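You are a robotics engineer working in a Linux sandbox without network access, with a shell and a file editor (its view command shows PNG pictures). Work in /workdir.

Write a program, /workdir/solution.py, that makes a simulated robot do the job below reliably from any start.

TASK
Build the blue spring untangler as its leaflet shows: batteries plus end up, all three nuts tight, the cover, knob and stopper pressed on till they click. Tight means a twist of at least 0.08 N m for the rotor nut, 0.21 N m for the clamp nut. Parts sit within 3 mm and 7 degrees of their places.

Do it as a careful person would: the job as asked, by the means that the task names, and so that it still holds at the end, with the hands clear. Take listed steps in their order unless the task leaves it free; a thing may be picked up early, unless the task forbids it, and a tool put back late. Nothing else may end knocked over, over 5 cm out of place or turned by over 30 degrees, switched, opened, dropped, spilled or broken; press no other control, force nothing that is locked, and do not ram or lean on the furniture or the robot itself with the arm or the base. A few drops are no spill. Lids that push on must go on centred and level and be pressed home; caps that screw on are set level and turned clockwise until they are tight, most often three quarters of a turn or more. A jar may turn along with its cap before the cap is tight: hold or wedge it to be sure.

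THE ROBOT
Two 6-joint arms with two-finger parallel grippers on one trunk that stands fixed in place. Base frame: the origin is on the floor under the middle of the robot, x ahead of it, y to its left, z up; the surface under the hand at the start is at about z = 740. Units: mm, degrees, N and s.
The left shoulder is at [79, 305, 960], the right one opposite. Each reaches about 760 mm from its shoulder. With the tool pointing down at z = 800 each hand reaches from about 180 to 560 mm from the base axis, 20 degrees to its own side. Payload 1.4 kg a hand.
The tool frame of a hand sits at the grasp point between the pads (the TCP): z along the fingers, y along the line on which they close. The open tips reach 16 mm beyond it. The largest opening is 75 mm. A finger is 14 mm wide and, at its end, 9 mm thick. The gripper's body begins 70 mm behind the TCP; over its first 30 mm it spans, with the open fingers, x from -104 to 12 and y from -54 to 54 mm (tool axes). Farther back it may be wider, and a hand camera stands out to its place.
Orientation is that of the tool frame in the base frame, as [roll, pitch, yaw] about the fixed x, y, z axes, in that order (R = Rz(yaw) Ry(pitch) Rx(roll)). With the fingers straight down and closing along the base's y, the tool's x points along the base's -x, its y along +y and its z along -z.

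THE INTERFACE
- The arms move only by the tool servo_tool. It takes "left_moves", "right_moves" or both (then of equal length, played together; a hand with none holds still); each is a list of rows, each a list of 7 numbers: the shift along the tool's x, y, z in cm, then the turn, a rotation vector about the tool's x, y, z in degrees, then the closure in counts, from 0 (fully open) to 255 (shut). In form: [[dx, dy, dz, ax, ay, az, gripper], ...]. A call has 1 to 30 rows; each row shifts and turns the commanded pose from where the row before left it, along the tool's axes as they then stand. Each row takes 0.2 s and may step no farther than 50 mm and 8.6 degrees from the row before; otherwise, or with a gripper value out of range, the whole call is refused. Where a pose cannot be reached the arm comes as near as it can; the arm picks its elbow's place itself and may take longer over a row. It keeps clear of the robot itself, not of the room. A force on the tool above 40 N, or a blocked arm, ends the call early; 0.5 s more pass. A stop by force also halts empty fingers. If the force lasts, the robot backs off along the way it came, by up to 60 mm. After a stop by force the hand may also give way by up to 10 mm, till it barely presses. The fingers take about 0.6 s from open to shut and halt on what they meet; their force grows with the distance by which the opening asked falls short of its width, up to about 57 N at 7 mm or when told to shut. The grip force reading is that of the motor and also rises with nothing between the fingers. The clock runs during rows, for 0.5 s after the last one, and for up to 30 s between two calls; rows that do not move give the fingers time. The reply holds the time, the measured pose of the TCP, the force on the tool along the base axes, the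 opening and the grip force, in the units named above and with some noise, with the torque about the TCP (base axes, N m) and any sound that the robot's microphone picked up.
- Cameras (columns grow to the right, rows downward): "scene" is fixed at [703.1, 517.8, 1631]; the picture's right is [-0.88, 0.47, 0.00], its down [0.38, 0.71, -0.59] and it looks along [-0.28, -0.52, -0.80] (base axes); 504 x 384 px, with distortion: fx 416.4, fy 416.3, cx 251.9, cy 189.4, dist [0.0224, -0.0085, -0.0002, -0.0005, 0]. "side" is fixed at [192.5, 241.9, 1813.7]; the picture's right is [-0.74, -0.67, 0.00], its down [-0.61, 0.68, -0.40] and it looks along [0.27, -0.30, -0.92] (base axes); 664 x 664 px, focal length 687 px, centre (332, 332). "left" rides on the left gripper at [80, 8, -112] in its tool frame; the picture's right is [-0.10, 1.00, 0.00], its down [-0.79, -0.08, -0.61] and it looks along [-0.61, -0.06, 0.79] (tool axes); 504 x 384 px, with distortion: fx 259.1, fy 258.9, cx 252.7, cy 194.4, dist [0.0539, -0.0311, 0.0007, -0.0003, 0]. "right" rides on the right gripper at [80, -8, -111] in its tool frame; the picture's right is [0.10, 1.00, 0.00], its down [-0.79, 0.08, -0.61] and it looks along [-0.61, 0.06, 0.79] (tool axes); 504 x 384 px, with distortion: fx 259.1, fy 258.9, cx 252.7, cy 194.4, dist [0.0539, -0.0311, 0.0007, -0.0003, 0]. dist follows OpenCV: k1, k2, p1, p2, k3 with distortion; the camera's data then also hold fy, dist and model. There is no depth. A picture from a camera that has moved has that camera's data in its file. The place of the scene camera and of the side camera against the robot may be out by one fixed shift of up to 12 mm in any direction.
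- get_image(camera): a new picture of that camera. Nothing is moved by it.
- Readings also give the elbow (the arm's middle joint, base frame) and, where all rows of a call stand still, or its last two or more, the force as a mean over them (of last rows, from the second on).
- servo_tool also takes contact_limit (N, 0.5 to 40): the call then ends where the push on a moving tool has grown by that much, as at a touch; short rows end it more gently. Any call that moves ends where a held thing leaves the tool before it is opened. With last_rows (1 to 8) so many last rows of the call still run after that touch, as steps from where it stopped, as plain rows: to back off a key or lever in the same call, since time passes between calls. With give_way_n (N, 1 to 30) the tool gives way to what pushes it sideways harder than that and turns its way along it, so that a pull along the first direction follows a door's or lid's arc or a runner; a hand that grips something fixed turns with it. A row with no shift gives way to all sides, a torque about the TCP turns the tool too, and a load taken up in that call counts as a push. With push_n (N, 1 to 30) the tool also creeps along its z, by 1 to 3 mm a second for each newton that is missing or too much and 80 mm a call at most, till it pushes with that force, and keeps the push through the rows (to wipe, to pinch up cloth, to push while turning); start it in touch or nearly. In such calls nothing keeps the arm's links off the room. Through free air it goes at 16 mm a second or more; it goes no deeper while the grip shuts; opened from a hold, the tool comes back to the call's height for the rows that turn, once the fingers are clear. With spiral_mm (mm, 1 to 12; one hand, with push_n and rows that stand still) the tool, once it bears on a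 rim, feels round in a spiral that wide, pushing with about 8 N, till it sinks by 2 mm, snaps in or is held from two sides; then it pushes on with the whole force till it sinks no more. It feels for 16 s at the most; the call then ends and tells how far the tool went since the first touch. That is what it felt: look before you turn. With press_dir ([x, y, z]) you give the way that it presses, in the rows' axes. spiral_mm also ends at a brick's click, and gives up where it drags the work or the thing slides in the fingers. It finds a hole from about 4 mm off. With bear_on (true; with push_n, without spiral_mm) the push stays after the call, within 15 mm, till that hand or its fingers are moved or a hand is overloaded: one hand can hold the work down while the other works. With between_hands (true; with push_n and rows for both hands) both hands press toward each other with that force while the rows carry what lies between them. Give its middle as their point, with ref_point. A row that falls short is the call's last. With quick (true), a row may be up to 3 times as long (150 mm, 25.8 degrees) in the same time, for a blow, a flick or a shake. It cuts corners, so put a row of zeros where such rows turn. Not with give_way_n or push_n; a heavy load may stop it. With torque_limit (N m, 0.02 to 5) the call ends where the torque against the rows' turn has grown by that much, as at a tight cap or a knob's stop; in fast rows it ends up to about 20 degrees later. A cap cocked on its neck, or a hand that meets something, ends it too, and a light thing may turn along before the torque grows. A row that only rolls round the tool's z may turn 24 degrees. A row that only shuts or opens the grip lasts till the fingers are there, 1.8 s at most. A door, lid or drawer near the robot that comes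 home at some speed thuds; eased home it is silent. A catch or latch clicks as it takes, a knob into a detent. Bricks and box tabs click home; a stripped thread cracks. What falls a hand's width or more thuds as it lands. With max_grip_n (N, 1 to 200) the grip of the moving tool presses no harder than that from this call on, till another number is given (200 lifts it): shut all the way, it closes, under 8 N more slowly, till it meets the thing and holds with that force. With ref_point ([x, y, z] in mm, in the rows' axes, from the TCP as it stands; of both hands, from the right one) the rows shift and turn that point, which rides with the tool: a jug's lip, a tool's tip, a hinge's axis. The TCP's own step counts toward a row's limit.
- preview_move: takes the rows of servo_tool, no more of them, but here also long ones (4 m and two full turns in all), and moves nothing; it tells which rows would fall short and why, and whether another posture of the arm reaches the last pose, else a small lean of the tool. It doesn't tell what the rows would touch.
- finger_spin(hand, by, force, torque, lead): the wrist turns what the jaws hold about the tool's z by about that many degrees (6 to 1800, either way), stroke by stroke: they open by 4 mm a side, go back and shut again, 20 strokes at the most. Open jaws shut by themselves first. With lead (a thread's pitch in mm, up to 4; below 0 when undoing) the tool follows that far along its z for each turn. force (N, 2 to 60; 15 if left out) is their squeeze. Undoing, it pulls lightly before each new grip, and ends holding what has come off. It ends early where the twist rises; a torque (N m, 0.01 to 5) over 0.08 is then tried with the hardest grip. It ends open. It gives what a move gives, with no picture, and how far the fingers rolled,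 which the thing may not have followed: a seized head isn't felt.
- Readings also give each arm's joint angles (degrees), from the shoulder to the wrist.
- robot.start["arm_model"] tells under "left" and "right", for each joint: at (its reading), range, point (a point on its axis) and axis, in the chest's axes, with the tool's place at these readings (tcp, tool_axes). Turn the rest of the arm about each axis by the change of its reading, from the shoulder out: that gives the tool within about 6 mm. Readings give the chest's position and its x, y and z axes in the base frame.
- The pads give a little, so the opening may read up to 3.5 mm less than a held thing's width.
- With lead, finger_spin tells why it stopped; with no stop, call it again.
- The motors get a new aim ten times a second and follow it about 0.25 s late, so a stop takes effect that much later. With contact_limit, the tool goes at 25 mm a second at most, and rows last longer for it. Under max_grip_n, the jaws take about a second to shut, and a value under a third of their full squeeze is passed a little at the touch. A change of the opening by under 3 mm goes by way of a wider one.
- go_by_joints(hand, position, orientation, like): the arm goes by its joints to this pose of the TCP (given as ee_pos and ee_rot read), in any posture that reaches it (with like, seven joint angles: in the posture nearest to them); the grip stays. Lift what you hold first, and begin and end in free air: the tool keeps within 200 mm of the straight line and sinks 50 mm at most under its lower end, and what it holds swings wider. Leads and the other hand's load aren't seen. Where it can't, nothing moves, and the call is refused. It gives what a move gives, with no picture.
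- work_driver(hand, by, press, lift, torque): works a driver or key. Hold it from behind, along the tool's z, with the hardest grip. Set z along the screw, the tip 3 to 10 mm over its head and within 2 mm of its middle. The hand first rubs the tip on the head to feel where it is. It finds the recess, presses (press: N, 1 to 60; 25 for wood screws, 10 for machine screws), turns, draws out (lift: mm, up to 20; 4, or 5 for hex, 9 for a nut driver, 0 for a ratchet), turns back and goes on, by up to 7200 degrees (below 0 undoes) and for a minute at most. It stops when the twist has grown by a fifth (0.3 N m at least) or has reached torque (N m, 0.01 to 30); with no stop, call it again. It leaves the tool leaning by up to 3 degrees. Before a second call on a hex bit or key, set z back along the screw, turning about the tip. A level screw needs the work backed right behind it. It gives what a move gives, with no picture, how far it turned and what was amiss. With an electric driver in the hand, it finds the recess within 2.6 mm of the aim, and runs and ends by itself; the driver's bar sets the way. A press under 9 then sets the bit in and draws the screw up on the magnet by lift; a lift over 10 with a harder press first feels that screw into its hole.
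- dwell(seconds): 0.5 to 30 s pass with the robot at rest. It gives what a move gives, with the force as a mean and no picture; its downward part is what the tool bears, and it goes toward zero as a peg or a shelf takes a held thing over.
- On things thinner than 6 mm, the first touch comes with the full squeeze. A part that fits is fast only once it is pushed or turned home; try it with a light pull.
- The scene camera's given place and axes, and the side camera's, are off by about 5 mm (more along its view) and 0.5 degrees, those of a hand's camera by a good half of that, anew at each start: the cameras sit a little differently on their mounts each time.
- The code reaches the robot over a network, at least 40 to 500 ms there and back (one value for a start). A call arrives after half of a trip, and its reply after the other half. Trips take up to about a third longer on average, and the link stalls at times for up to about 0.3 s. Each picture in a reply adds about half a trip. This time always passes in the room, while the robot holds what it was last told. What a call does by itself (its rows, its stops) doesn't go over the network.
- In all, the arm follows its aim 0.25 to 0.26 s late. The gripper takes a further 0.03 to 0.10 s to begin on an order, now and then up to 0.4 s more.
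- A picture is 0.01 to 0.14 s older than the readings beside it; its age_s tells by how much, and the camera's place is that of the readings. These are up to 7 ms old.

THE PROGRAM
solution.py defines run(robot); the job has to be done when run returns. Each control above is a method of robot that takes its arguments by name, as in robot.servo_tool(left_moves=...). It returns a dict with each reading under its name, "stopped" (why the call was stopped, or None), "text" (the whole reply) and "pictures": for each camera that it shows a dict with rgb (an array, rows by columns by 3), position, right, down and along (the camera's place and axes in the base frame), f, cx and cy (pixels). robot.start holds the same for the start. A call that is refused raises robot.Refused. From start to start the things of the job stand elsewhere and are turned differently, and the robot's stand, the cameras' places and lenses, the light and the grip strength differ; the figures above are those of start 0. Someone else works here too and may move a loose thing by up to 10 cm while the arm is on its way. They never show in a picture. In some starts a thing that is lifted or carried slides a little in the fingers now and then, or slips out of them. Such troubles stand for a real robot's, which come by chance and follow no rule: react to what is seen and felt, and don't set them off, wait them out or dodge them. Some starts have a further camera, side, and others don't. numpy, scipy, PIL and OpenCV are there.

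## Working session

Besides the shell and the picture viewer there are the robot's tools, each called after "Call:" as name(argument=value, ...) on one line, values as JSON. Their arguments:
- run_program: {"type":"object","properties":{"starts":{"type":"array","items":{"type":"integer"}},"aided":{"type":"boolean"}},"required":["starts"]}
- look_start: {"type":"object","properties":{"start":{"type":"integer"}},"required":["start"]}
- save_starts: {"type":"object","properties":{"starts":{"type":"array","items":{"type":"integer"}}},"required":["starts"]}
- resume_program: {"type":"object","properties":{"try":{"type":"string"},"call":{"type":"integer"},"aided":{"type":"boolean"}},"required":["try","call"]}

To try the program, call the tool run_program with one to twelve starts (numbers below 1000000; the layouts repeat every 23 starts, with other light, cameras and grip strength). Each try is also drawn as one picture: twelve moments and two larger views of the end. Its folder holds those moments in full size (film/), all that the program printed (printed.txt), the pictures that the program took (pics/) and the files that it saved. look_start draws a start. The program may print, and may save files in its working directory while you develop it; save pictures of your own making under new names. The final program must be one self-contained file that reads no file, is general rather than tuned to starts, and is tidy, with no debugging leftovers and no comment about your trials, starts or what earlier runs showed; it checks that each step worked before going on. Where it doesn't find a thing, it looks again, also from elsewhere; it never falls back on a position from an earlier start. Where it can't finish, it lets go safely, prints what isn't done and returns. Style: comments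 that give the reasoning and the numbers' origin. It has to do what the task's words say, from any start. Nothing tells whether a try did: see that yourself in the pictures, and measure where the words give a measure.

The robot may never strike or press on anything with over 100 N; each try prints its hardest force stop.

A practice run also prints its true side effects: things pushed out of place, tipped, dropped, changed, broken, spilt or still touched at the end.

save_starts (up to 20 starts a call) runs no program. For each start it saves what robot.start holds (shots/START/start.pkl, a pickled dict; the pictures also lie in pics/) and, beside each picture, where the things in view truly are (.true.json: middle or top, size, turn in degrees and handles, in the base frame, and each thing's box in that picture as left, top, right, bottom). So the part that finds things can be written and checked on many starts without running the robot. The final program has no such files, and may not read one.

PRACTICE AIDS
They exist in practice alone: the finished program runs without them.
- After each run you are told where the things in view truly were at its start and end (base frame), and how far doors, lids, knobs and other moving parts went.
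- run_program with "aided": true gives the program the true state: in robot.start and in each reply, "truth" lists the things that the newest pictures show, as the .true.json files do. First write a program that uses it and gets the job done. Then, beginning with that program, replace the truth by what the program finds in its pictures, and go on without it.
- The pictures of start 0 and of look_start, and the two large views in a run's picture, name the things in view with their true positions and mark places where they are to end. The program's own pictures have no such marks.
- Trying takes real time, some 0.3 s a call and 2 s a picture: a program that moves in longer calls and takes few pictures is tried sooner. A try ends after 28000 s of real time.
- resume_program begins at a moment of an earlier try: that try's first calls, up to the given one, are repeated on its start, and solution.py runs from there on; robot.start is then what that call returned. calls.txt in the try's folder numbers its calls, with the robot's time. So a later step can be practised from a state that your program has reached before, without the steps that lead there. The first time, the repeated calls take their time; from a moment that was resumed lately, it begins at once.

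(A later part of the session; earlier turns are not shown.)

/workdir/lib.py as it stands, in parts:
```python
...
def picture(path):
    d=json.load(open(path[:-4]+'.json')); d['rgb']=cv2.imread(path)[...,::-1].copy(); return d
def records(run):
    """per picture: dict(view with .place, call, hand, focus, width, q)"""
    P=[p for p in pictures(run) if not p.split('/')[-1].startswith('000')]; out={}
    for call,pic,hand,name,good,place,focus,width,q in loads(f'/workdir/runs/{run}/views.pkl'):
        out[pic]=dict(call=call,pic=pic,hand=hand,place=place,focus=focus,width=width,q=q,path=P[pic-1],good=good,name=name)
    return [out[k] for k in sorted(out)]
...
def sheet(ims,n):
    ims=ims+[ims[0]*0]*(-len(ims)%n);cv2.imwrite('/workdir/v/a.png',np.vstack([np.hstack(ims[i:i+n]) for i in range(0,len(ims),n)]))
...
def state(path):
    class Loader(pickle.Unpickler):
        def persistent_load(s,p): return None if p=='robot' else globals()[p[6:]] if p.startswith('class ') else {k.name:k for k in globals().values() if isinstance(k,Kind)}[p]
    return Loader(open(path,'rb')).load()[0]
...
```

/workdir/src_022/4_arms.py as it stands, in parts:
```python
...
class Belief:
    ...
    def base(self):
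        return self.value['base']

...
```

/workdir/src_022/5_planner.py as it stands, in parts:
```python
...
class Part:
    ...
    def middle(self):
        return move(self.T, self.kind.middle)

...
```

```bash
cd /workdir; sed -n 140,170p runs/022_start164/log.txt | cut -c1-220; echo ......; sed -n 1575,1600p runs/022_start164/log.txt | cut -c1-260; echo ......; sed -n 270,300p runs/022_start174/log.txt | cut -c1-260
```

```text
  96   340s    settle calls 1 miss 1.2 sag [ 0. -2. -1. -1.  0.  0.]
  97   340s    l base ok  sh 0.67 pr 0.61 n 870 d 257 dx [-0.8 -1.9 -0.1 -0.   0.4 -0.3] sd [1.2 1.4 0.8 0.2 0.2 0.3]
 101   352s    settle calls 4 miss 3.5 sag [-0.  3.  1.  4.  1.  1.]
 102   354s  grip 0 w 45.6 force 53.2
 103   356s    pull [-0.8 -0.4  0.2] F [5.0, -3.4, 0.1] w 45.6
 104   358s    pull [-0.9  1.2 -0.1] F [4.0, -3.1, 0.8] w 45.6
 105   360s    pull [-1.7  2.  -0.2] F [5.3, -3.2, -0.1] w 45.6
 106   361s    pull [-2.2  2.3 -0.1] F [7.9, -5.1, -0.5] w 45.6
 107   363s    pull [-2.6  2.4 -0.3] F [10.0, -5.4, -0.7] w 45.6
 108   365s    pull [-3.   2.6 -0.4] F [8.0, -6.4, 0.3] w 45.6
 109   367s    pull [-3.4  3.2 -0.6] F [10.2, -6.7, 0.8] w 45.6
 110   369s    pull [-3.9  3.  -1.1] F [5.7, -4.3, 0.6] w 45.6
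 111   371s    pull [-4.2  3.5 -0.9] F [7.3, -5.1, -0.2] w 45.6
 112   373s    pull [-4.8  4.  -0.6] F [8.9, -5.1, -1.2] w 45.6
 113   375s    pull [-6.4  5.9 -1.2] F [8.3, -5.5, -0.2] w 45.6
 114   376s    pull [-8.1  6.8 -1. ] F [9.1, -6.4, 0.0] w 45.6
 115   379s    text: stopped in row 5 (left hand): the arm was blocked; the commanded pose is now the measured one []
 115   379s    key: stopped in row 5 (left hand) the arm was blocked; the commanded pose is now the measured one
 115   379s  SETBACK the left arm was stopped: stopped in row 5 (left hand): the arm was blocked; the commanded pose is now the measured one
 115   379s recover
 117   381s  grip 54 w 53.7 force 0.1
 118   388s  park left 
 119   389s  park right 
 121   395s  travel left  [-29.6  18.9  72.2  71.5   1.3 -30.5] miss 1.9
 122   395s    l base ok  sh 0.74 pr 0.71 n 609 d 465 dx [ -8.2 -29.   -1.5   0.   -0.1  -2.9] sd [15.2 15.2  1.1  0.3  0.3  2. ]
 122   395s clear_away clamp nut
 122   395s  inspect clamp nut
 123   424s   travel right  [ 19.8  51.9  53.1  46.7   8.7 -56.8] miss 3.9
 124   424s     r base ok  sh 0.85 pr 0.75 n 174 d 249 dx [-2.7 -0.5  0.4  0.1 -0.1 -0.1] sd [2.3 2.3 1.1 0.3 0.3 0.5]
 125   433s    park right 
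 126   437s   travel left  [ -15.1   50.6   68.2   36.5  -35.6 -101.3] miss 2.3
......
1176  3583s   grip 63 w 62.1 force 0.1
1177  3587s     settle calls 1 miss 0.5 sag [ 0. -0.  1. -1. -1. -0.]
1177  3587s  confirm hopper right
1178  3587s     l base ok  sh 0.72 pr 0.69 n 323 d 373 dx [ 0.8  0.1 -0.1 -0.2  0.1  0.1] sd [0.7 0.8 0.3 0.1 0.1 0.3]
1178  3587s     l part ok  sh 0.85 pr 0.78 n 140 d 318 dx [-0.9  0.3 -0.5  0.7 -0.  -0. ] sd [1.4 1.5 2.  2.  2.  0.2] -> [ -0.1   0.2 116. ] lean 0.9 yaw 39.7 | err [ 0.2 -3.2 -1. ] true tilt 0 yaw -134
1179  3587s     r base ok  sh 0.62 pr 0.54 n 641 d 291 dx [ 0.5 -0.5 -0.4 -0.1 -0.3 -0.1] sd [1.4 2.  0.7 0.2 0.2 0.4]
1179  3587s     r part ok  sh 0.66 pr 0.60 n 312 d 195 dx [ 0.3 -0.3  0.1 -0.2 -0.  -0. ] sd [0.7 1.2 0.6 0.6 0.7 0.2] -> [  0.2   0.1 116. ] lean 0.8 yaw 39.7 | err [ 0.3 -3.3 -1. ] true tilt 0 yaw -134
1179  3587s STEP 16 stopper cpu 676
1179  3587s do stopper
1179  3587s  inspect stopper
1180  3595s   travel left  [ 11.7  11.8 135.   19.2  10.2  29.9] miss 6.4
1182  3601s      key: left hand out of reach, approached as far as the arm can row 11 (row 11: the arm would meet the robot's body; short by 2.0 mm and 4.0 degrees)
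1182  3601s    SETBACK the left arm was stopped: it would meet the robot
1182  3601s  recover
1182  3601s   REFUSED go_by_joints it found no way there; nothing moved
1183  3604s   park left 
1185  3611s   park right 
1187  3618s   travel left  [-21.9  21.1  69.6  73.3  -7.   14. ] miss 2.5
1188  3618s     l base ok  sh 0.77 pr 0.71 n 963 d 462 dx [ -9.2 -26.7  -1.6  -0.1  -0.1  -2.3] sd [15.1 15.1  1.1  0.3  0.3  2. ]
1188  3618s  inspect stopper
1189  3626s   travel left  [ 11.6  13.  132.7  27.4  17.3  59.6] miss 6.0
1192  3638s   travel left  [ 26.8  17.4 130.2  36.5 -38.2 -89.4] miss 2.4
1193  3638s     l base ok  sh 0.87 pr 0.83 n 398 d 557 dx [ 1.4  0.2 -1.4  0.2  0.1  0.3] sd [2.6 2.3 2.  0.3 0.3 0.5]
1193  3638s     prove stopper 0.78 [-153.9  374.    -1.3] lean 0.5 yaw -0.3
1193  3638s  plan stopper stopper stopper left cost 3 -67/35>-37/35 open 31/31 tcp [-1.4  3.8 29. ] final True cpu 693
1193  3638s  take stopper 
......
 163   447s   grip 50 w 49.5 force 0.0
 164   453s     settle calls 1 miss 1.5 sag [-1. -2.  1.  1.  1. -0.]
 164   453s  confirm battery cover left
 164   453s STEP 4 spacer cpu 139
 164   453s do spacer
 164   453s  inspect spacer
 165   457s   travel left  [ 9.8 44.2 79.5 28.2  7.5 86.9] miss 3.2
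 167   462s   travel left  [ 14.4  57.5  65.5  17.9 -19.    5.9] miss 2.6
 168   462s     prove spacer 0.88 [115.9 319.1   0.6] lean 1.0 yaw 2.5 | err [-2.2  1.7  0.6] true tilt 0 yaw 25
 168   462s  plan spacer spacer spacer left cost 9 2/40>-0/40 open 40/28 tcp [-5.  0. 19.] final True cpu 143
 168   462s  take spacer 
 170   468s      settle calls 2 miss 1.4 sag [ 0. -1.  1. -2.  0.  1.]
 170   468s   travel left   [ 7.7 49.3 73.7 14.2 -2.9 -4.7] miss 1.4
 171   468s     l part ok  sh 0.91 pr 0.87 n 114 d 194 dx [ 1.5 -0.6  1.4 -0.  -0.5  0. ] sd [3.  3.3 1.2 0.6 0.6 0.4] -> [116.6 318.4   0.4] lean 0.3 yaw 2.5 | err [-1.5  1.   0.3] true tilt 0 yaw 25
 172   472s     settle calls 1 miss 1.1 sag [ 1. -0. -3.  2. -1. -0.]
 173   472s     l part ok  sh 1.00 pr 0.93 n 101 d 160 dx [-0.1 -0.8 -0.4  0.  -0.2 -0.1] sd [1.2 2.1 0.9 0.5 0.5 0.4] -> [116.5 318.2   0.2] lean 0.5 yaw 2.5 | err [-1.5  0.8  0.2] true tilt 0 yaw 25
 174   474s     text: stopped in row 5 (left hand): the force on the tool passed its limit at 40 N (the readings are from after the stop); the commanded pose is now the measured one []
 174   474s     key: stopped in row 5 (left hand) the force on the tool passed its limit at 40 N (the readings are from after the stop); the commanded pose is now the measured one
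 174   474s   SETBACK the left arm was stopped: stopped in row 5 (left hand): the force on the tool passed its limit at 40 N (the readings are from after the stop); the commanded pose is now the measured one
 174   474s  recover
 176   480s   park left 
 178   486s   park right 
 179   486s  inspect spacer
 180   492s   travel left  [12.  52.6 74.1 25.1  6.5 84.7] miss 5.5
 182   497s   travel left  [ 14.4  57.2  66.   17.7 -19.    5.9] miss 4.3
 183   497s     prove spacer 0.88 [115.3 318.4   1.3] lean 1.2 yaw 2.1 | err [-2.8  1.   1.2] true tilt 0 yaw 25
 183   497s  plan spacer spacer spacer left cost 9 52/40>-0/40 open 40/28 tcp [-3.2 -3.8 19. ] final True cpu 151
 183   497s  take spacer 
 185   505s      settle calls 2 miss 1.9 sag [ 0. -1. -1.  1.  0.  0.]
 185   505s   travel left   [ 0.9 58.1 45.9 45.2 30.5 42.8] miss 1.9
 186   505s     l part ok  sh 0.86 pr 0.82 n 77 d 221 dx [ 2.2 -0.1  1.6  0.3 -0.4  0. ] sd [3.2 3.  1.2 0.6 0.6 0.4] -> [116.8 318.1   0.4] lean 0.3 yaw 2.1 | err [-1.2  0.7  0.4] true tilt 0 yaw 25
```

```bash
cd /workdir; ls runs/022_start174 | head -40; sed -n 172,178p runs/022_start174/calls.txt | cut -c1-400; ls runs/022_start174/pics | sed -n 70,90p; cat > h1.py <<'E'
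from lib import *
R=[r for r in records('022_start174') if 165<=r['call']<=190]
for r in R: print(r['call'],r['path'],r['hand'])
j=state(glob.glob('runs/022_start174/state_*spacer*')[0])
for p in j.parts: print(p.kind.name,p.middle(),p.fitted)
print(j.belief.base()[:3,3])
sheet([picture(r['path'])['rgb'][::-1,::-1,::-1] for r in R][:6],3)
E
python3 h1.py
```

```text
calls.txt
film
film.png
fits
log.txt
pics
printed.txt
solution.py
state_0024_battery.pkl
state_0063_battery.pkl
state_0095_speed_knob.pkl
state_0125_battery_cover.pkl
state_0164_spacer.pkl
state_0214_rotor.pkl
state_0258_rotor_nut.pkl
state_0451_peg.pkl
state_0495_peg.pkl
state_0549_cup.pkl
state_0607_drum.pkl
state_0654_chute.pkl
state_0698_plate.pkl
state_0743_clamp_nut.pkl
state_0850_clamp_nut.pkl
state_1007_hopper.pkl
state_1053_stopper.pkl
state_1090_end.pkl
survey.pkl
views.pkl
172 472.5 s servo_tool
173 472.7 s get_image
174 474.5 s servo_tool
175 475.3 s go_by_joints
176 480.3 s servo_tool
177 481.2 s go_by_joints
178 486.4 s servo_tool
099_left.png
1007_left.json
1007_left.png
1015_left.json
1015_left.png
1023_left.json
1023_left.png
1027_left.json
1027_left.png
103_left.json
103_left.png
1044_left.json
1044_left.png
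1049_left.json
1049_left.png
1052_left.json
1052_left.png
1057_left.json
1057_left.png
1073_left.json
1073_left.png
166 /workdir/runs/022_start174/pics/201_left.png left
168 /workdir/runs/022_start174/pics/203_left.png left
171 /workdir/runs/022_start174/pics/206_left.png left
173 /workdir/runs/022_start174/pics/208_left.png left
181 /workdir/runs/022_start174/pics/217_left.png left
183 /workdir/runs/022_start174/pics/219_left.png left
186 /workdir/runs/022_start174/pics/222_left.png left
188 /workdir/runs/022_start174/pics/224_left.png left
190 /workdir/runs/022_start174/pics/227_left.png left
plate [  16.3 -122.1    4.5] False
rotor nut [-115.3 -107.8   19. ] False
clamp nut [-195.2  -48.3    8.4] False
rotor [-149.3  293.1    7.9] False
cup [ 70.3 241.9  18.2] False
chute [-228.5  144.3   13.7] False
spacer [117.8 318.2   5. ] False
clamp nut [-190.6  359.2    8.4] False
drum [  -0.4 -233.    29.8] False
peg [ -10.2 -119.9   25. ] False
peg [  63.  -209.9   16.1] False
stopper [-81.5 286.9  12.7] False
hopper [ -95.6 -319.4   21. ] False
battery [ 21.2 104.7  35. ] True
battery [-12.5 102.9  35. ] True
speed knob [-81.5  94.2  37.6] True
battery cover [  4.4 102.3  49.2] True
[522.7  49.1 740. ]
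```

View /workdir/v/a.png

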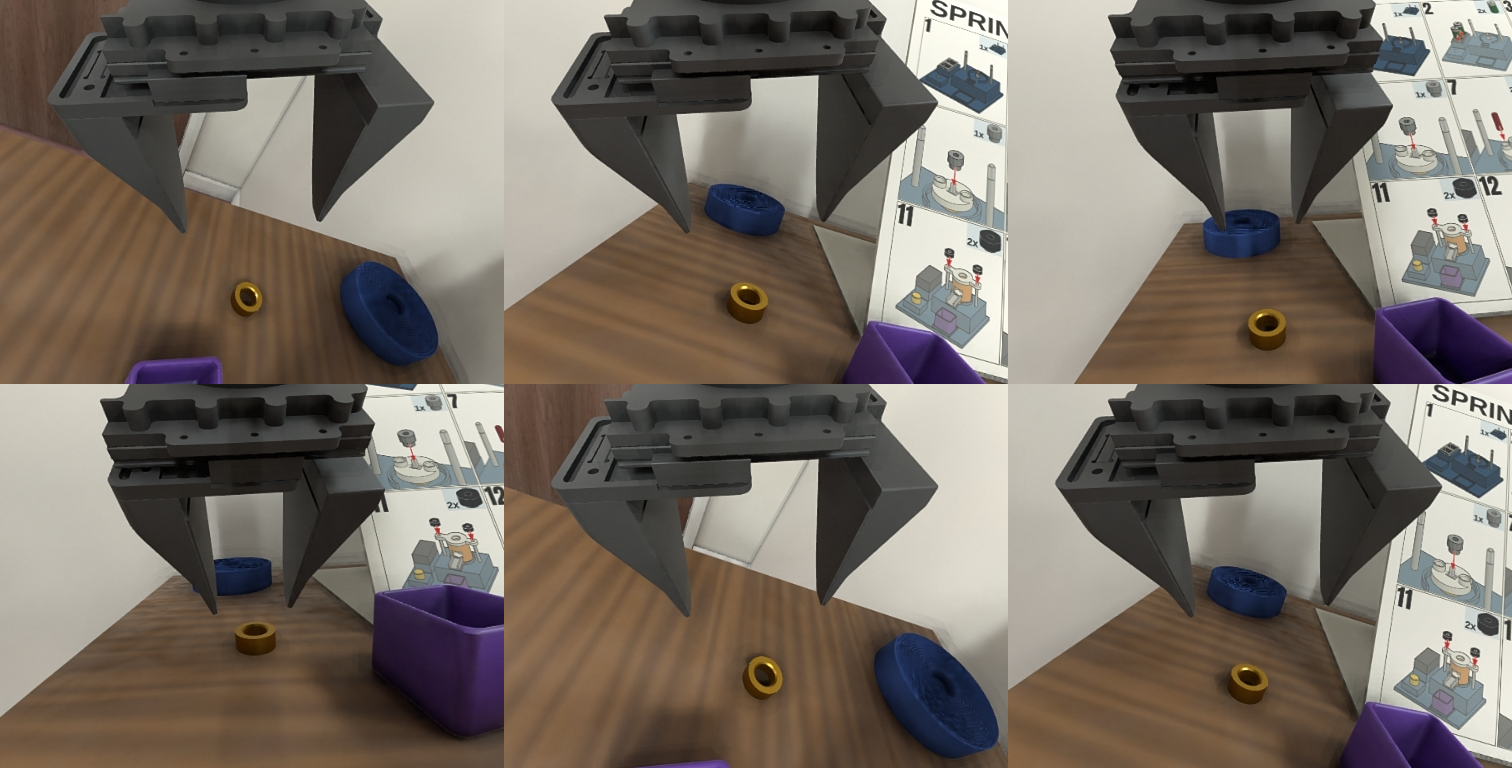

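```bash
cd /workdir; ls runs | tr '\n' ' '; echo; grep -n "left the tool" runs/0{18,19,20,21,22}_*/log.txt | grep SETBACK | cut -c1-230; echo; for d in runs/02[012]_*; do echo "$d $(tail -n 3 $d/printed.txt | tr '\n' '|' | cut -c1-150)"; done
```

```text
002_start1 004_start0 005_start0 006_start10 006_start14 006_start18 006_start5 007_start0 007_start13 007_start3 008_start2 008_start20 008_start6 008_start8 009_start18 010_start0 010_start18 011_start0 011_start18 011_start7 012_start25 012_start26 012_start33 012_start35 012_start36 012_start37 013_start0 014_start46 014_start48 014_start49 014_start50 014_start52 014_start53 014_start55 014_start56 014_start57 015_start12 015_start14 015_start35 015_start37 015_start58 015_start60 015_start81 015_start83 016_start62 016_start64 016_start69 016_start71 016_start73 016_start75 016_start76 016_start77 016_start78 016_start88 016_start89 017_start100 017_start102 017_start104 017_start105 017_start106 017_start109 017_start113 017_start92 017_start94 017_start98 017_start99 018_start116 018_start118 018_start120 018_start122 018_start125 018_start127 018_start128 018_start129 018_start132 018_start133 018_start136 019_start136 020_start125 021_start138 021_start140 021_start142 021_start146 021_start147 021_start148 021_start149 021_start153 021_start155 021_start157 021_start160 022_start162 022_start164 022_start166 022_start167 022_start173 022_start174 022_start175 022_start177 022_start181 022_start182 022_start183 
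runs/018_start122/log.txt:709: 582  1647s    SETBACK the left arm was stopped: stopped in row 27 (left hand): the held thing left the tool; the commanded pose is now the measured one
runs/018_start125/log.txt:561: 388   985s    SETBACK the right arm was stopped: stopped in row 10 (right hand): the held thing left the tool; the commanded pose is now the measured one
runs/018_start125/log.txt:583: 431  1107s    SETBACK the right arm was stopped: stopped in row 9 (right hand): the held thing left the tool; the commanded pose is now the measured one
runs/018_start125/log.txt:605: 460  1181s    SETBACK the right arm was stopped: stopped in row 9 (right hand): the held thing left the tool; the commanded pose is now the measured one
runs/018_start125/log.txt:627: 489  1254s    SETBACK the right arm was stopped: stopped in row 9 (right hand): the held thing left the tool; the commanded pose is now the measured one
runs/018_start125/log.txt:649: 515  1318s    SETBACK the right arm was stopped: stopped in row 8 (right hand): the held thing left the tool; the commanded pose is now the measured one
runs/018_start127/log.txt:543: 454  1229s    SETBACK the left arm was stopped: stopped in row 7 (left hand): the held thing left the tool; the commanded pose is now the measured one
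runs/018_start132/log.txt:511: 392   968s    SETBACK the right arm was stopped: stopped in row 8 (right hand): the held thing left the tool; the commanded pose is now the measured one
runs/018_start132/log.txt:533: 414  1022s    SETBACK the right arm was stopped: stopped in row 7 (right hand): the held thing left the tool; the commanded pose is now the measured one
runs/018_start132/log.txt:556: 442  1090s    SETBACK the right arm was stopped: stopped in row 8 (right hand): the held thing left the tool; the commanded pose is now the measured one
runs/018_start132/log.txt:583: 488  1208s    SETBACK the right arm was stopped: stopped in row 7 (right hand): the held thing left the tool; the commanded pose is now the measured one
runs/018_start132/log.txt:613: 524  1292s    SETBACK the right arm was stopped: stopped in row 7 (right hand): the held thing left the tool; the commanded pose is now the measured one
runs/018_start136/log.txt:103:  57   183s   SETBACK the left arm was stopped: stopped in row 10 (left hand): the held thing left the tool; the commanded pose is now the measured one
runs/018_start136/log.txt:672: 532  1424s    SETBACK the right arm was stopped: stopped in row 19 (right hand): the held thing left the tool; the commanded pose is now the measured one
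runs/021_start138/log.txt:1436:1058  2934s    SETBACK the right arm was stopped: stopped in row 17 (right hand): the held thing left the tool; the commanded pose is now the measured one
runs/021_start138/log.txt:1467:1092  3008s    SETBACK the right arm was stopped: stopped in row 17 (right hand): the held thing left the tool; the commanded pose is now the measured one
runs/021_start146/log.txt:133:  74   234s   SETBACK the left arm was stopped: stopped in row 9 (left hand): the held thing left the tool; the commanded pose is now the measured one
runs/021_start146/log.txt:317: 199   535s   SETBACK the left arm was stopped: stopped in row 12 (left hand): the held thing left the tool; the commanded pose is now the measured one
runs/021_start149/log.txt:1366: 994  2660s    SETBACK the right arm was stopped: stopped in row 13 (right hand): the held thing left the tool; the commanded pose is now the measured one
runs/021_start157/log.txt:161:  96   265s    SETBACK the left arm was stopped: stopped in row 9 (left hand): the held thing left the tool; the commanded pose is now the measured one
runs/021_start157/log.txt:1013: 693  1724s    SETBACK the right arm was stopped: stopped in row 19 (right hand): the held thing left the tool; the commanded pose is now the measured one
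runs/022_start164/log.txt:340: 246   787s   SETBACK the left arm was stopped: stopped in row 14 (left hand): the held thing left the tool; the commanded pose is now the measured one
runs/022_start167/log.txt:759: 581  1696s    SETBACK the left arm was stopped: stopped in row 19 (left hand): the held thing left the tool; the commanded pose is now the measured one
runs/022_start173/log.txt:1596:1185  3240s    SETBACK the left arm was stopped: stopped in row 17 (left hand): the held thing left the tool; the commanded pose is now the measured one
runs/022_start183/log.txt:155:  89   284s   SETBACK the left arm was stopped: stopped in row 8 (left hand): the held thing left the tool; the commanded pose is now the measured one

runs/020_start125 the right arm stays 25 mm from where it is sent|SKIPPED Hopeless('the rotor nut would not go in')|
runs/021_start138 Setback: the right arm stays 33 mm from where it is sent|The untangler is built.|cpu 419 1208 324 MB 342|
runs/021_start140 Setback: the right arm stays 14 mm from where it is sent|The untangler is built.|cpu 417 1127 323 MB 326|
runs/021_start142 The untangler is built.|cpu 398 1067 289 MB 325|
runs/021_start146 the spacer has slipped from the fingers|The untangler is built.|cpu 411 1126 298 MB 289|
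runs/021_start147 Setback: no grip on the clamp nut|The untangler is built.|cpu 476 1102 309 MB 363|
runs/021_start148 The untangler is built.|cpu 427 1104 295 MB 310|
runs/021_start149 Setback: the fingers did not close right on the clamp nut|The untangler is built.|cpu 413 1133 315 MB 301|
runs/021_start153 The untangler is built.|cpu 386 1049 290 MB 257|
runs/021_start155 Setback: the clamp nut does not get tight|The untangler is built.|cpu 375 1343 308 MB 309|
runs/021_start157 the plate has slipped from the fingers|The untangler is built.|cpu 408 1119 306 MB 291|
runs/021_start160 Giving up: not to be found: plate|Not done: battery, battery, speed knob, battery cover, spacer, rotor, rotor nut, peg, peg, cup, drum, chute, plate, 
runs/022_start162 Setback: no way to make room behind the base|The untangler is built.|cpu 663 1224 324 MB 292|
runs/022_start164 Setback: the left arm was stopped: it would meet the robot|The untangler is built.|cpu 699 1224 344 MB 326|
runs/022_start166 The untangler is built.|cpu 618 1215 328 MB 292|
runs/022_start167 Giving up: not to be found: peg|Not done: peg, cup, drum, chute, plate, clamp nut, clamp nut, hopper, stopper|cpu 548 668 188 MB 330|
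runs/022_start173 Setback: the speed knob is not where it was|The untangler is built.|cpu 734 1329 402 MB 466|
runs/022_start174 Setback: the left arm was stopped: stopped in row 5 (left hand): the force on the tool passed its limit at 40 N (the readings are from after the stop)
runs/022_start175 The untangler is built.|cpu 620 1148 318 MB 326|
runs/022_start177 The untangler is built.|cpu 623 1205 326 MB 327|
runs/022_start181 The untangler is built.|cpu 447 950 269 MB 292|
runs/022_start182 The untangler is built.|cpu 606 1126 320 MB 362|
runs/022_start183 the battery has slipped from the fingers|The untangler is built.|cpu 606 1081 309 MB 326|grep: runs/019_*/log.txt: No such file or directory
```

```bash
cd /workdir; grep -n -B14 -A10 "left the tool" runs/022_start167/log.txt | cut -c1-230 | head -60; sed -n 575,586p runs/022_start167/calls.txt
```

```text
742- 569  1665s     l base ok  sh 0.79 pr 0.72 n 956 d 284 dx [-2.6 -1.5  0.  -0.3  0.3  0. ] sd [1.4 1.9 1.1 0.3 0.3 0.4]
743- 569  1665s     l part ok  sh 1.00 pr 0.96 n 64 d 179 dx [ 0.8  0.8  0.2  0.1 -0.  -0. ] sd [2.5 2.5 0.7 0.5 0.5 0.1] -> [-145.4   44.8    0.1] lean 0.1 yaw 3.3 | err [0.9 0.5 0.2] true tilt 0 yaw 45
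744- 570  1669s     settle calls 1 miss 1.2 sag [ 1. -1. -1.  1.  1. -0.]
745- 571  1669s     l base ok  sh 0.80 pr 0.71 n 873 d 274 dx [ 0.3  0.9  0.2 -0.   0.1  0.2] sd [1.  1.7 0.7 0.2 0.2 0.3]
746- 571  1669s     l part ok  sh 1.00 pr 0.97 n 66 d 163 dx [-0.2  0.3  0.1  0.   0.  -0. ] sd [0.5 0.9 0.6 0.5 0.4 0.1] -> [-145.5   45.2    0.2] lean 0.1 yaw 3.3 | err [0.7 0.9 0.2] true tilt 0 yaw 45
747- 575  1681s     settle calls 4 miss 2.6 sag [ 1.  2. -2. -1. -1. -1.]
748- 576  1681s     l base ok  sh 0.75 pr 0.66 n 730 d 272 dx [-0.1 -0.1 -0.2 -0.1  0.1  0.1] sd [1.3 2.4 0.7 0.2 0.2 0.3]
749- 576  1681s     l part ok  sh 1.00 pr 0.97 n 67 d 156 dx [-0.3  0.  -0.2 -0.  -0.   0. ] sd [0.5 0.8 0.5 0.5 0.4 0.1] -> [-145.6   45.2    0.1] lean 0.1 yaw 3.3 | err [0.6 0.9 0.2] true tilt 0 yaw 45
750- 577  1684s     settle calls 1 miss 0.4 sag [ 1.  2. -2. -1. -1.  1.]
751- 578  1686s   grip 0 w 7.3 force 41.2
752- 579  1689s     settle calls 1 miss 0.6 sag [ 1.  1. -1. -1. -0. -0.]
753- 580  1689s     l base ok  sh 0.81 pr 0.73 n 931 d 284 dx [-1.  -0.5  0.7 -0.1  0.2 -0.1] sd [1.  1.6 0.8 0.2 0.2 0.3]
754- 580  1689s     l part ok  sh 0.81 pr 0.78 n 54 d 155 dx [ 0.  -0.3 -0.1 -0.3 -0.1 -0. ] sd [1.  1.9 1.5 1.9 1.2 1. ] -> [-145.7   44.3   45.1] lean 0.2 yaw 3.4 | err [1.4 1.1 0.1] true tilt 0 yaw 46
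755- 580  1689s  insert peg 
756: 581  1696s      text: stopped in row 19 (left hand): the held thing left the tool; the commanded pose is now the measured one []
757- 581  1696s      key: heard thud
758: 581  1696s      key: stopped in row 19 (left hand) the held thing left the tool; the commanded pose is now the measured one
759: 581  1696s    SETBACK the left arm was stopped: stopped in row 19 (left hand): the held thing left the tool; the commanded pose is now the measured one
760- 581  1696s  recover
761- 582  1697s     key: heard thud, thud
762- 582  1697s   park right 
763- 583  1698s   SETBACK the peg has slipped from the fingers
764- 584  1703s   park left 
765- 585  1703s   search  
766- 586  1709s    travel left  [-32.3  17.8 105.   39.9   0.4   5.9] miss 3.7
767- 587  1709s      l base ok  sh 0.75 pr 0.66 n 669 d 365 dx [-0.8 -0.5 -0.8  0.1  0.1 -0.1] sd [1.3 1.9 1.1 0.3 0.3 0.3]
768- 588  1713s    travel left  [-31.   23.   98.8  67.4  -9.7 -95.5] miss 2.0
769- 589  1713s      l base ok  sh 0.94 pr 0.82 n 269 d 302 dx [-4.3  1.7 -1.2  0.   0.8  0. ] sd [1.7 1.9 1.2 0.3 0.3 0.3]
575 1680.6 s servo_tool
576 1680.9 s get_image
577 1683.8 s servo_tool
578 1685.6 s servo_tool
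579 1689.2 s servo_tool
580 1689.4 s get_image
581 1695.7 s servo_tool
582 1696.7 s go_by_joints
583 1697.7 s go_by_joints
584 1703.0 s servo_tool
585 1703.2 s get_image
586 1708.8 s servo_tool
```

```bash
cd /workdir; cat src/1_geometry.py src/3_vision.py; awk 'length>120' src/*.py | wc -l;  awk 'length>130' src/*.py | wc -l; python3 -m pyflakes --version; which black ruff flake8
```

```text
"""Build the spring untangler with two soft arms, guided by the two hand cameras.

The arms read their own pose some millimetres and degrees wrong, while the parts fit with about half a
millimetre to spare. So whatever matters is measured in pictures: shapes of the base, the parts and the
fingers are laid on the edges that a camera sees, and one Kalman filter keeps what that tells about the
arms and the part in hand. One hand works; the other looks on from the side, which gives the depth that
the working hand's camera lacks. Units: mm, degrees, N. Poses are 4 x 4 matrices in the robot's base frame.
"""
import contextlib
import copy
import math
import re

import cv2
import numpy as np
from scipy.spatial import cKDTree
from scipy.spatial.transform import Rotation

TABLE = 740.0


class Setback(Exception):
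    """Something did not go as planned; the step is to be taken up anew from what can be seen."""


class Slip(Setback):
    """The robot has felt a held thing move in the fingers."""


class Hopeless(Exception):
    """The job can't be finished."""


# ---------------------------------------------------------------- poses

def spin(axis, degrees):
    a, i, j = np.radians(degrees), (axis + 1) % 3, (axis + 2) % 3
    T = np.zeros(np.shape(a) + (4, 4))
    T[..., axis, axis] = T[..., 3, 3] = 1
    T[..., i, i] = T[..., j, j] = np.cos(a)
    T[..., j, i], T[..., i, j] = np.sin(a), -np.sin(a)
    return T


def Rx(degrees):
    return spin(0, degrees)


def Ry(degrees):
    return spin(1, degrees)


def Rz(degrees):
    return spin(2, degrees)


def shift(x, y, z):
    return pose(np.eye(3), (x, y, z))


def up(z):
    return shift(0, 0, z)


def pose(R, p):
    T = np.eye(4)
    T[:3, :3], T[:3, 3] = R, p
    return T


def inv(T):
    return pose(T[:3, :3].T, -T[:3, :3].T @ T[:3, 3])


def move(T, P):
    return np.asarray(P) @ T[:3, :3].T + T[:3, 3]


def twist(x):
    """Pose from a shift (mm) and a rotation vector (rad)."""
    return pose(cv2.Rodrigues(np.array(x[3:], float))[0], x[:3])


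def untwist(T):
    return np.concatenate([T[:3, 3], cv2.Rodrigues(T[:3, :3])[0][:, 0]])


def adjoint(T):
    """Takes a twist from the frame T to the frame that T is given in."""
    R = T[:3, :3]
    return np.block([[R, np.cross(T[:3, 3], R.T).T], [np.zeros((3, 3)), R]])


def spread(mm, degrees):
    """Covariance of a twist whose six errors are independent."""
    return np.diag(np.r_[np.ones(3) * mm, np.radians(np.ones(3) * degrees)] ** 2)


def norm(v):
    return np.linalg.norm(v, axis=-1)


def unit(v):
    return v / (norm(v)[..., None] + 1e-12)


def wrap(degrees, period=360):
    return (degrees + period / 2) % period - period / 2


def bearing(v):
    return math.degrees(math.atan2(v[1], v[0]))


def inside(P, x0, x1, y0, y1):
    return (x0 < P[..., 0]) & (P[..., 0] < x1) & (y0 < P[..., 1]) & (P[..., 1] < y1)


def lean(T):
    """Angle between the pose's z and the vertical."""
    return math.degrees(math.acos(np.clip(T[2, 2], -1, 1)))


# ---------------------------------------------------------------- the arm's links
# Lengths and ranges are those of robot.start["arm_model"]. The six joints that move are, in this order:
# shoulder yaw, shoulder pitch, elbow, wrist pitch, wrist side tilt, roll.

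DOWN = Ry(180)
UPPER_ARM, FOREARM = 264.0, math.hypot(245, 60)
STRAIGHT = math.degrees(math.atan2(60, 245))
BENT = 19  # with the elbow any straighter the arm stays short of its aim, and its friction reads as a large force
LOWEST = np.array([-148, -88, STRAIGHT, -88, -88, -118])
HIGHEST = np.array([148, 118, 175, 88, 88, 118])
AXES = (2, 1, 1, 1, 0, 2)
LINKS = (np.eye(4), shift(20, 0, 0), up(264) @ Ry(-90), shift(245, 0, 60) @ Ry(-90), up(-74), np.eye(4))
TOOL = shift(-44, 0, -166.3) @ DOWN
SLAB_FRONT, SLAB_TOP = 184, 884  # the slab that carries the shoulders, as the fixed cameras show it


def shoulder(side):
    """side is 1 for the left arm and -1 for the right."""
    return np.array([60.0, 300.0 * side, 960.0])


def chain(side, q):
    """Frames of the six joints and of the tool."""
    frames = [shift(*shoulder(side))]
    for link, axis, angle in zip(LINKS, AXES, q):
        frames.append(frames[-1] @ link @ spin(axis, angle))
    return frames[1:] + [frames[-1] @ TOOL]


def forward(side, q):
    return chain(side, q)[-1]


def backward(side, T, least=1):
    """Joint angles (elbow up) for one tool pose or a stack of them.

    An arm that is too short by up to 10 mm points at the pose with its elbow bent by least degrees; beyond that, NaN.
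    """
    F = T @ inv(TOOL)
    W = F[..., :3, 3] - shoulder(side)
    yaw = np.degrees(np.arctan2(W[..., 1], W[..., 0]))
    M = Rz(-yaw) @ F
    pitch = np.arctan2(M[..., 0, 2], M[..., 2, 2])
    r, z = norm(W[..., :2]) - 20 + 74 * np.sin(pitch), W[..., 2] + 74 * np.cos(pitch)
    c = (r * r + z * z - UPPER_ARM ** 2 - FOREARM ** 2) / (2 * UPPER_ARM * FOREARM)
    c = np.where((c > -1) & (c < 1.075), np.minimum(c, math.cos(math.radians(least))), np.nan)
    bend = np.arccos(c)
    upper = np.degrees(np.arctan2(r, z) - np.arctan2(FOREARM * np.sin(bend), UPPER_ARM + FOREARM * c))
    elbow = np.degrees(bend) + STRAIGHT
    return np.stack([yaw, upper, elbow, 180 + np.degrees(pitch) - upper - elbow,
                     -np.degrees(np.arcsin(np.clip(M[..., 1, 2], -1, 1))),
                     np.degrees(np.arctan2(M[..., 1, 0], M[..., 1, 1]))], -1)


def jacobian(side, q, point):
    """Shift of a point that rides with the tool (mm) and turn of the tool (rad) per radian of each joint."""
    frames = chain(side, q)
    axes = np.array([F[:3, axis] for F, axis in zip(frames, AXES)])
    return np.vstack([np.cross(axes, point - np.array(frames)[:6, :3, 3]).T, axes.T])


def wrist_room(q):
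    """How far the nearer of the wrist's two joints is from the slab."""
    yaw, upper, elbow, wrist = np.radians(np.moveaxis(q, -1, 0)[:4])
    links = np.array([UPPER_ARM * np.exp(1j * upper), FOREARM * np.exp(1j * (upper + elbow - math.radians(STRAIGHT))),
                      74 * np.exp(1j * (upper + elbow + wrist))]).cumsum(0)[1:]
    x, z = shoulder(1)[0] + (20 + links.imag) * np.cos(yaw), shoulder(1)[2] + links.real
    return np.hypot(np.maximum(x - SLAB_FRONT, 0), np.maximum(z - SLAB_TOP, 0)).min(0)


def strain(q):
    """Cost of a posture: infinite beyond the joints' ends, and rising near them and as the elbow straightens.

    The robot refuses to bring its wrist within about 50 mm of the slab.
    """
    room, slab = np.minimum(q - LOWEST, HIGHEST - q), wrist_room(q)
    cost = ((np.maximum([12, 12, 45, 14, 25, 25] - room, 0) / [6, 6, 15, 5, 12, 12]) ** 2).sum(-1)
    cost += (np.maximum(BENT + 14 - room[..., 2], 0) / 4) ** 2 + (np.maximum(85 - slab, 0) / 8) ** 2
    return np.where((room > [3, 3, BENT + 2, 4, 3, 3]).all(-1) & (slab > 55), cost + (q[..., 4] / 60) ** 2, np.inf)


# ---------------------------------------------------------------- laying shapes on pictures

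def camera_pose(picture):
    u, _, v = np.linalg.svd(np.c_[picture['right'], picture['down'], picture['along']])
    return pose(u @ v, picture['position'])


class View:
    """One picture with its lens. T is the camera's pose; hidden marks the pixels that are not to be used."""

    def __init__(self, picture):
        self.rgb, self.T = picture['rgb'], camera_pose(picture)
        self.f = np.array([picture['f'], picture.get('fy', picture['f'])])
        self.c = np.array([picture['cx'], picture['cy']])
        self.dist = np.array(picture.get('dist', np.zeros(5)), float)
        self.size = np.array(self.rgb.shape[1::-1])
        self.hidden = np.zeros(self.rgb.shape[:2], np.uint8)
        # the root evens out edges in light and in shade; differences of hue count double
        root = np.sqrt(cv2.GaussianBlur(self.rgb.astype(np.float32), (0, 0), 0.55) + 8) * 12
        grey = root.mean(2, keepdims=True)
        self.img = grey * 0.7 + (root - grey) * 1.6

    def pixel(self, P):
        """Pixels of points given in the camera's frame."""
        depth = np.maximum(P[..., 2], 1.0)
        x, y = P[..., 0] / depth, P[..., 1] / depth
        k1, k2, p1, p2, k3 = self.dist
        r = np.minimum(x * x + y * y, 2.0)
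        g = 1 + r * (k1 + r * (k2 + r * k3))
        return np.stack([x * g + 2 * p1 * x * y + p2 * (r + 2 * x * x),
                         y * g + p1 * (r + 2 * y * y) + 2 * p2 * x * y], -1) * self.f + self.c

    def rays(self, uv):
        """Directions in the camera's frame through pixels."""
        uv = np.atleast_2d(uv).astype(float)
        d = np.c_[(uv - self.c) / self.f, np.ones(len(uv))]
        for _ in range(3):
            d[:, :2] += (uv - self.pixel(d * 100)) / self.f
        return d

    def on_plane(self, uv, z):
        d = self.rays(uv) @ self.T[:3, :3].T
        return self.T[:3, 3] + d * ((z - self.T[2, 3]) / np.minimum(d[:, 2], -1e-3))[:, None]

    def free(self, uv):
        u, v = np.clip(uv + 0.5, 0, self.size - 1).astype(int).T
        return ((uv > 2) & (uv < self.size - 3)).all(1) & (self.hidden[v, u] == 0)

    def outline(self, mesh, grow=0, values=1):
        """Mask of a mesh given in the camera's frame, grown by so many pixels; each face may have its own value."""
        mask, values, depth = np.zeros_like(self.hidden), np.ones(len(mesh.F), int) * values, mesh.V[mesh.F, 2]
        corners = np.clip(self.pixel(mesh.V) * 16, -1e5, 1e5).round().astype(np.int32)[mesh.F]
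        faces = np.flatnonzero(((mesh.N * mesh.V[mesh.F[:, 0]]).sum(1) < 0) & (depth > 5).all(1))
        for k in faces[np.argsort(-depth[faces].mean(1))]:
            cv2.fillConvexPoly(mask, corners[k], int(values[k]), 8, 4)
        return cv2.dilate(mask, cv2.getStructuringElement(cv2.MORPH_ELLIPSE, (2 * grow + 1,) * 2)) if grow else mask


def sample(img, uv):
    uv = uv.astype(np.float32)
    return cv2.remap(img, uv[..., 0], uv[..., 1], cv2.INTER_LINEAR, borderMode=cv2.BORDER_REPLICATE)


class Scene:
    """The triangles of a mesh (camera frame) that face the camera, ready for rays."""

    def __init__(self, mesh):
        tri = mesh.V[mesh.F]
        self.faces = np.flatnonzero(((mesh.N * tri[:, 0]).sum(1) < 0) & (tri[..., 2] > 5).all(1))
        tri, self.N = tri[self.faces], mesh.N[self.faces]
        self.offset, flat = (self.N * tri[:, 0]).sum(1), tri[..., :2] / tri[..., 2:]
        self.low, self.high = flat.min(1), flat.max(1)
        self.sides = np.cross(tri, np.roll(tri, -1, 1)).transpose(1, 2, 0).astype(np.float32)

    def cast(self, P):
        """For rays through the points P: the first face met (-1: none) and how far along that is (1: at P)."""
        face, far, flat = np.full(len(P), -1), np.full(len(P), np.inf), P[:, :2] / P[:, 2:]
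        for rows in np.array_split(np.argsort(flat[:, 0]), 1 + len(P) // 150) if len(P) else ():
            near = np.flatnonzero(((self.high > flat[rows].min(0)) & (self.low < flat[rows].max(0))).all(1))
            i, k = np.nonzero((P[rows].astype(np.float32) @ self.sides[..., near] <= 0).all(0))
            i, k = rows[i], near[k]
            t = self.offset[k] / np.minimum((P[i] * self.N[k]).sum(1), -1e-9)
            order = np.argsort(-t)
            face[i[order]], far[i[order]] = self.faces[k[order]], t[order]
        return face, far


class Edges:
    """The points on a mesh's edges that the camera sees, with the brighter side where that is known.

    T is the mesh's pose in the camera's frame, others a Scene of what else is there, step the spacing in pixels.
    """

    def __init__(self, view, mesh, T, others=None, step=3.0):
        seen = mesh.at(T)
        front = (seen.N * seen.V[seen.F[:, 0]]).sum(1) < 0
        left, right = front[mesh.E[:, 2]], front[mesh.E[:, 3]]
        A, B = seen.V[mesh.E[(left != right) | (left & right & mesh.crease), :2].T]
        length = np.minimum(norm(view.pixel(A) - view.pixel(B)), 600) * (np.minimum(A[:, 2], B[:, 2]) > 20)
        at = np.arange(step / 2, length.sum(), step)
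        k = np.searchsorted(np.cumsum(length), at)
        C = B[k] + (A - B)[k] * ((np.cumsum(length)[k] - at) / length[k])[:, None]
        own, ok = Scene(seen), view.free(view.pixel(C))
        ok[ok] = (1 - own.cast(C[ok])[1]) * norm(C[ok]) < 0.6
        C = C[ok]
        self.P, self.along = move(inv(T), C), unit((B - A)[k[ok]] @ T[:3, :3])
        uv, n, _ = self.frame(view, T)

        def beside(pixels):
            return view.rays(np.vstack([uv + pixels * n, uv - pixels * n])) * np.tile(C[:, 2:], (2, 1))

        # light comes from above: a level face is about twice as bright as an upright one of the same stuff
        face = own.cast(beside(0.7))[0].reshape(2, -1)
        level = seen.N[face] @ view.T[2, :3]
        a, b = mesh.tone[face] * (0.5 + 0.5 * np.clip(level, -0.4, 1))
        inner = (face >= 0).all(0) & (mesh.stuff[face[0]] == mesh.stuff[face[1]])
        clear = np.abs(a - b) > 0.2 * np.maximum(a, b)
        self.sign = np.sign(a - b) * (inner & clear & (a * b > 0))
        self.weight = np.select([~inner, a < 0, a * b == 0, clear, level.max(0) > 0.9], [1, 0, 0.6, 1, 0], 0.3)
        if others:
            # close beside something that stands in front, it is that thing's edge that would be found
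            self.weight *= ((1 - others.cast(beside(1.8))[1].reshape(2, -1)) * C[:, 2] < 2.5).all(0)
        self.__dict__ = {name: column[self.weight > 0] for name, column in vars(self).items()}

    def frame(self, view, T):
        """Pixels, the edges' normals in the picture, and the shift along them per mm of the mesh's axes."""
        C = move(T, self.P)
        uv = view.pixel(C)
        G = np.stack([view.pixel(C + 0.1 * axis) - uv for axis in T[:3, :3].T], 2) * 10
        n = unit(np.einsum('nij,nj->ni', G, self.along))[:, ::-1] * [-1, 1]
        return uv, n, np.einsum('ni,nij->nj', n, G)

    def peaks(self, view, uv, n, reach):
        """Along each normal: the offsets (px) of the sharpest changes of colour, and their strengths."""
        s = np.arange(-reach - 1, reach + 1.01, 0.5)
        line = uv[:, None] + s[None, :, None] * n[:, None]
        profile = sum(sample(view.img, line + k * (n[:, None, ::-1] * [1, -1])) for k in (-1.2, 0, 1.2)) / 3
        step = profile[:, 2:] - profile[:, :-2]
        g = norm(step) * (step.sum(2) * self.sign[:, None] >= 0)
        a, b, c = g[:, :-2], g[:, 1:-1], g[:, 2:]
        peak = (b > a) & (b >= c)
        return s[2:-2] + 0.25 * (a - c) / np.minimum(a - 2 * b + c, -1e-6) * peak, b * peak


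class Fit:
    """The pose T of a mesh in the camera's frame that lays its edges on the picture's.

    expected and doubt (a covariance) say where it should be; the search begins at start, sigmas pixels wide.
    H is the information that the picture gave, count the number of edge points, share the part of them that
    found an edge, and proof that share with weak edges counting less.
    """

    def __init__(self, view, mesh, expected, doubt, others=None, start=None, sigmas=(3, 2, 1.2, 0.7), step=3.0):
        self.T, self.H = expected if start is None else start, np.zeros((6, 6))
        self.share = self.proof = self.count = 0
        prior = np.linalg.inv(doubt)
        for turn, sigma in enumerate(sigmas):
            if turn % 2 == 0:
                edges = Edges(view, mesh, self.T, others, step)
            if len(edges.P) < 8:
                return
            uv, n, G = edges.frame(view, self.T)
            where, power = edges.peaks(view, uv, n, math.ceil(2.5 * sigma))
            like = power ** 2 / (power ** 2 + 25) * np.sqrt(power / 10)
            J, gap, x = np.c_[G, np.cross(edges.P, G)], untwist(inv(expected) @ self.T), np.zeros(6)
            for k in range(5):
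                miss = where - (J @ x)[:, None]
                w = like * np.exp(-0.5 * (miss / (sigma * (1 - 0.08 * k))) ** 2)
                mass = w.sum(1)
                # neighbouring points err together, hence one pixel for each and not the 0.3 that they scatter
                weight = mass / (mass + 0.3) * edges.weight * step / 3 / max(sigma, 1.0)
                H = J.T @ (J * weight[:, None])
                x += np.linalg.solve(H + prior, J.T @ (weight * (w * miss).sum(1) / (mass + 1e-9)) - prior @ (gap + x))
            self.T = self.T @ twist(x)
        found = (power * (np.abs(miss) < 0.9)).max(1)
        self.H, self.count = H, len(found)
        self.share = np.average(found > 2.5, weights=edges.weight)
        self.proof = np.average(found ** 2 / (found ** 2 + 16), weights=edges.weight)


def best_shift(view, mesh, T, reach, others=None):
    """The pose T as seen with the camera turned (by up to reach px) so that most edges lie on edges of their direction."""
    edges = Edges(view, mesh, T, others, 4.0)
    if len(edges.P) < 8:
        return T
    if not hasattr(view, 'steep'):
        soft = cv2.GaussianBlur(view.img, (0, 0), 0.8)
        gx, gy = cv2.Sobel(soft, -1, 1, 0, scale=0.125), cv2.Sobel(soft, -1, 0, 1, scale=0.125)
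        g = [norm(gx * math.cos(a) + gy * math.sin(a)) for a in np.arange(8) * math.pi / 8]
        g = [np.maximum(g[k] - g[k - 4], 0) for k in range(8)]
        view.steep = np.array([cv2.GaussianBlur(x / (x + 4) * (view.hidden == 0), (0, 0), 1.0) for x in g], np.float32)
    uv, n, _ = edges.frame(view, T)
    padded, side = np.pad(view.steep, ((0, 0), (reach, reach), (reach, reach))), 2 * reach + 1
    score = np.zeros((side, side), np.float32)
    for k, (u, v) in zip(np.round(np.arctan2(n[:, 1], n[:, 0]) / (math.pi / 8)).astype(int) % 8, uv.round().astype(int)):
        score += padded[k, v:v + side, u:u + side]
    v, u = np.unravel_index(np.argmax(score), score.shape)
    a, b = unit(view.rays([uv.mean(0), uv.mean(0) + (u - reach, v - reach)]))
    return twist(np.r_[0, 0, 0, np.cross(a, b)]) @ T
82
20
python3.13: No module named pyflakes
which: no black in (/usr/local/sbin:/usr/local/bin:/usr/sbin:/usr/bin:/sbin:/bin)
which: no ruff in (/usr/local/sbin:/usr/local/bin:/usr/sbin:/usr/bin:/sbin:/bin)
which: no flake8 in (/usr/local/sbin:/usr/local/bin:/usr/sbin:/usr/bin:/sbin:/bin)
```

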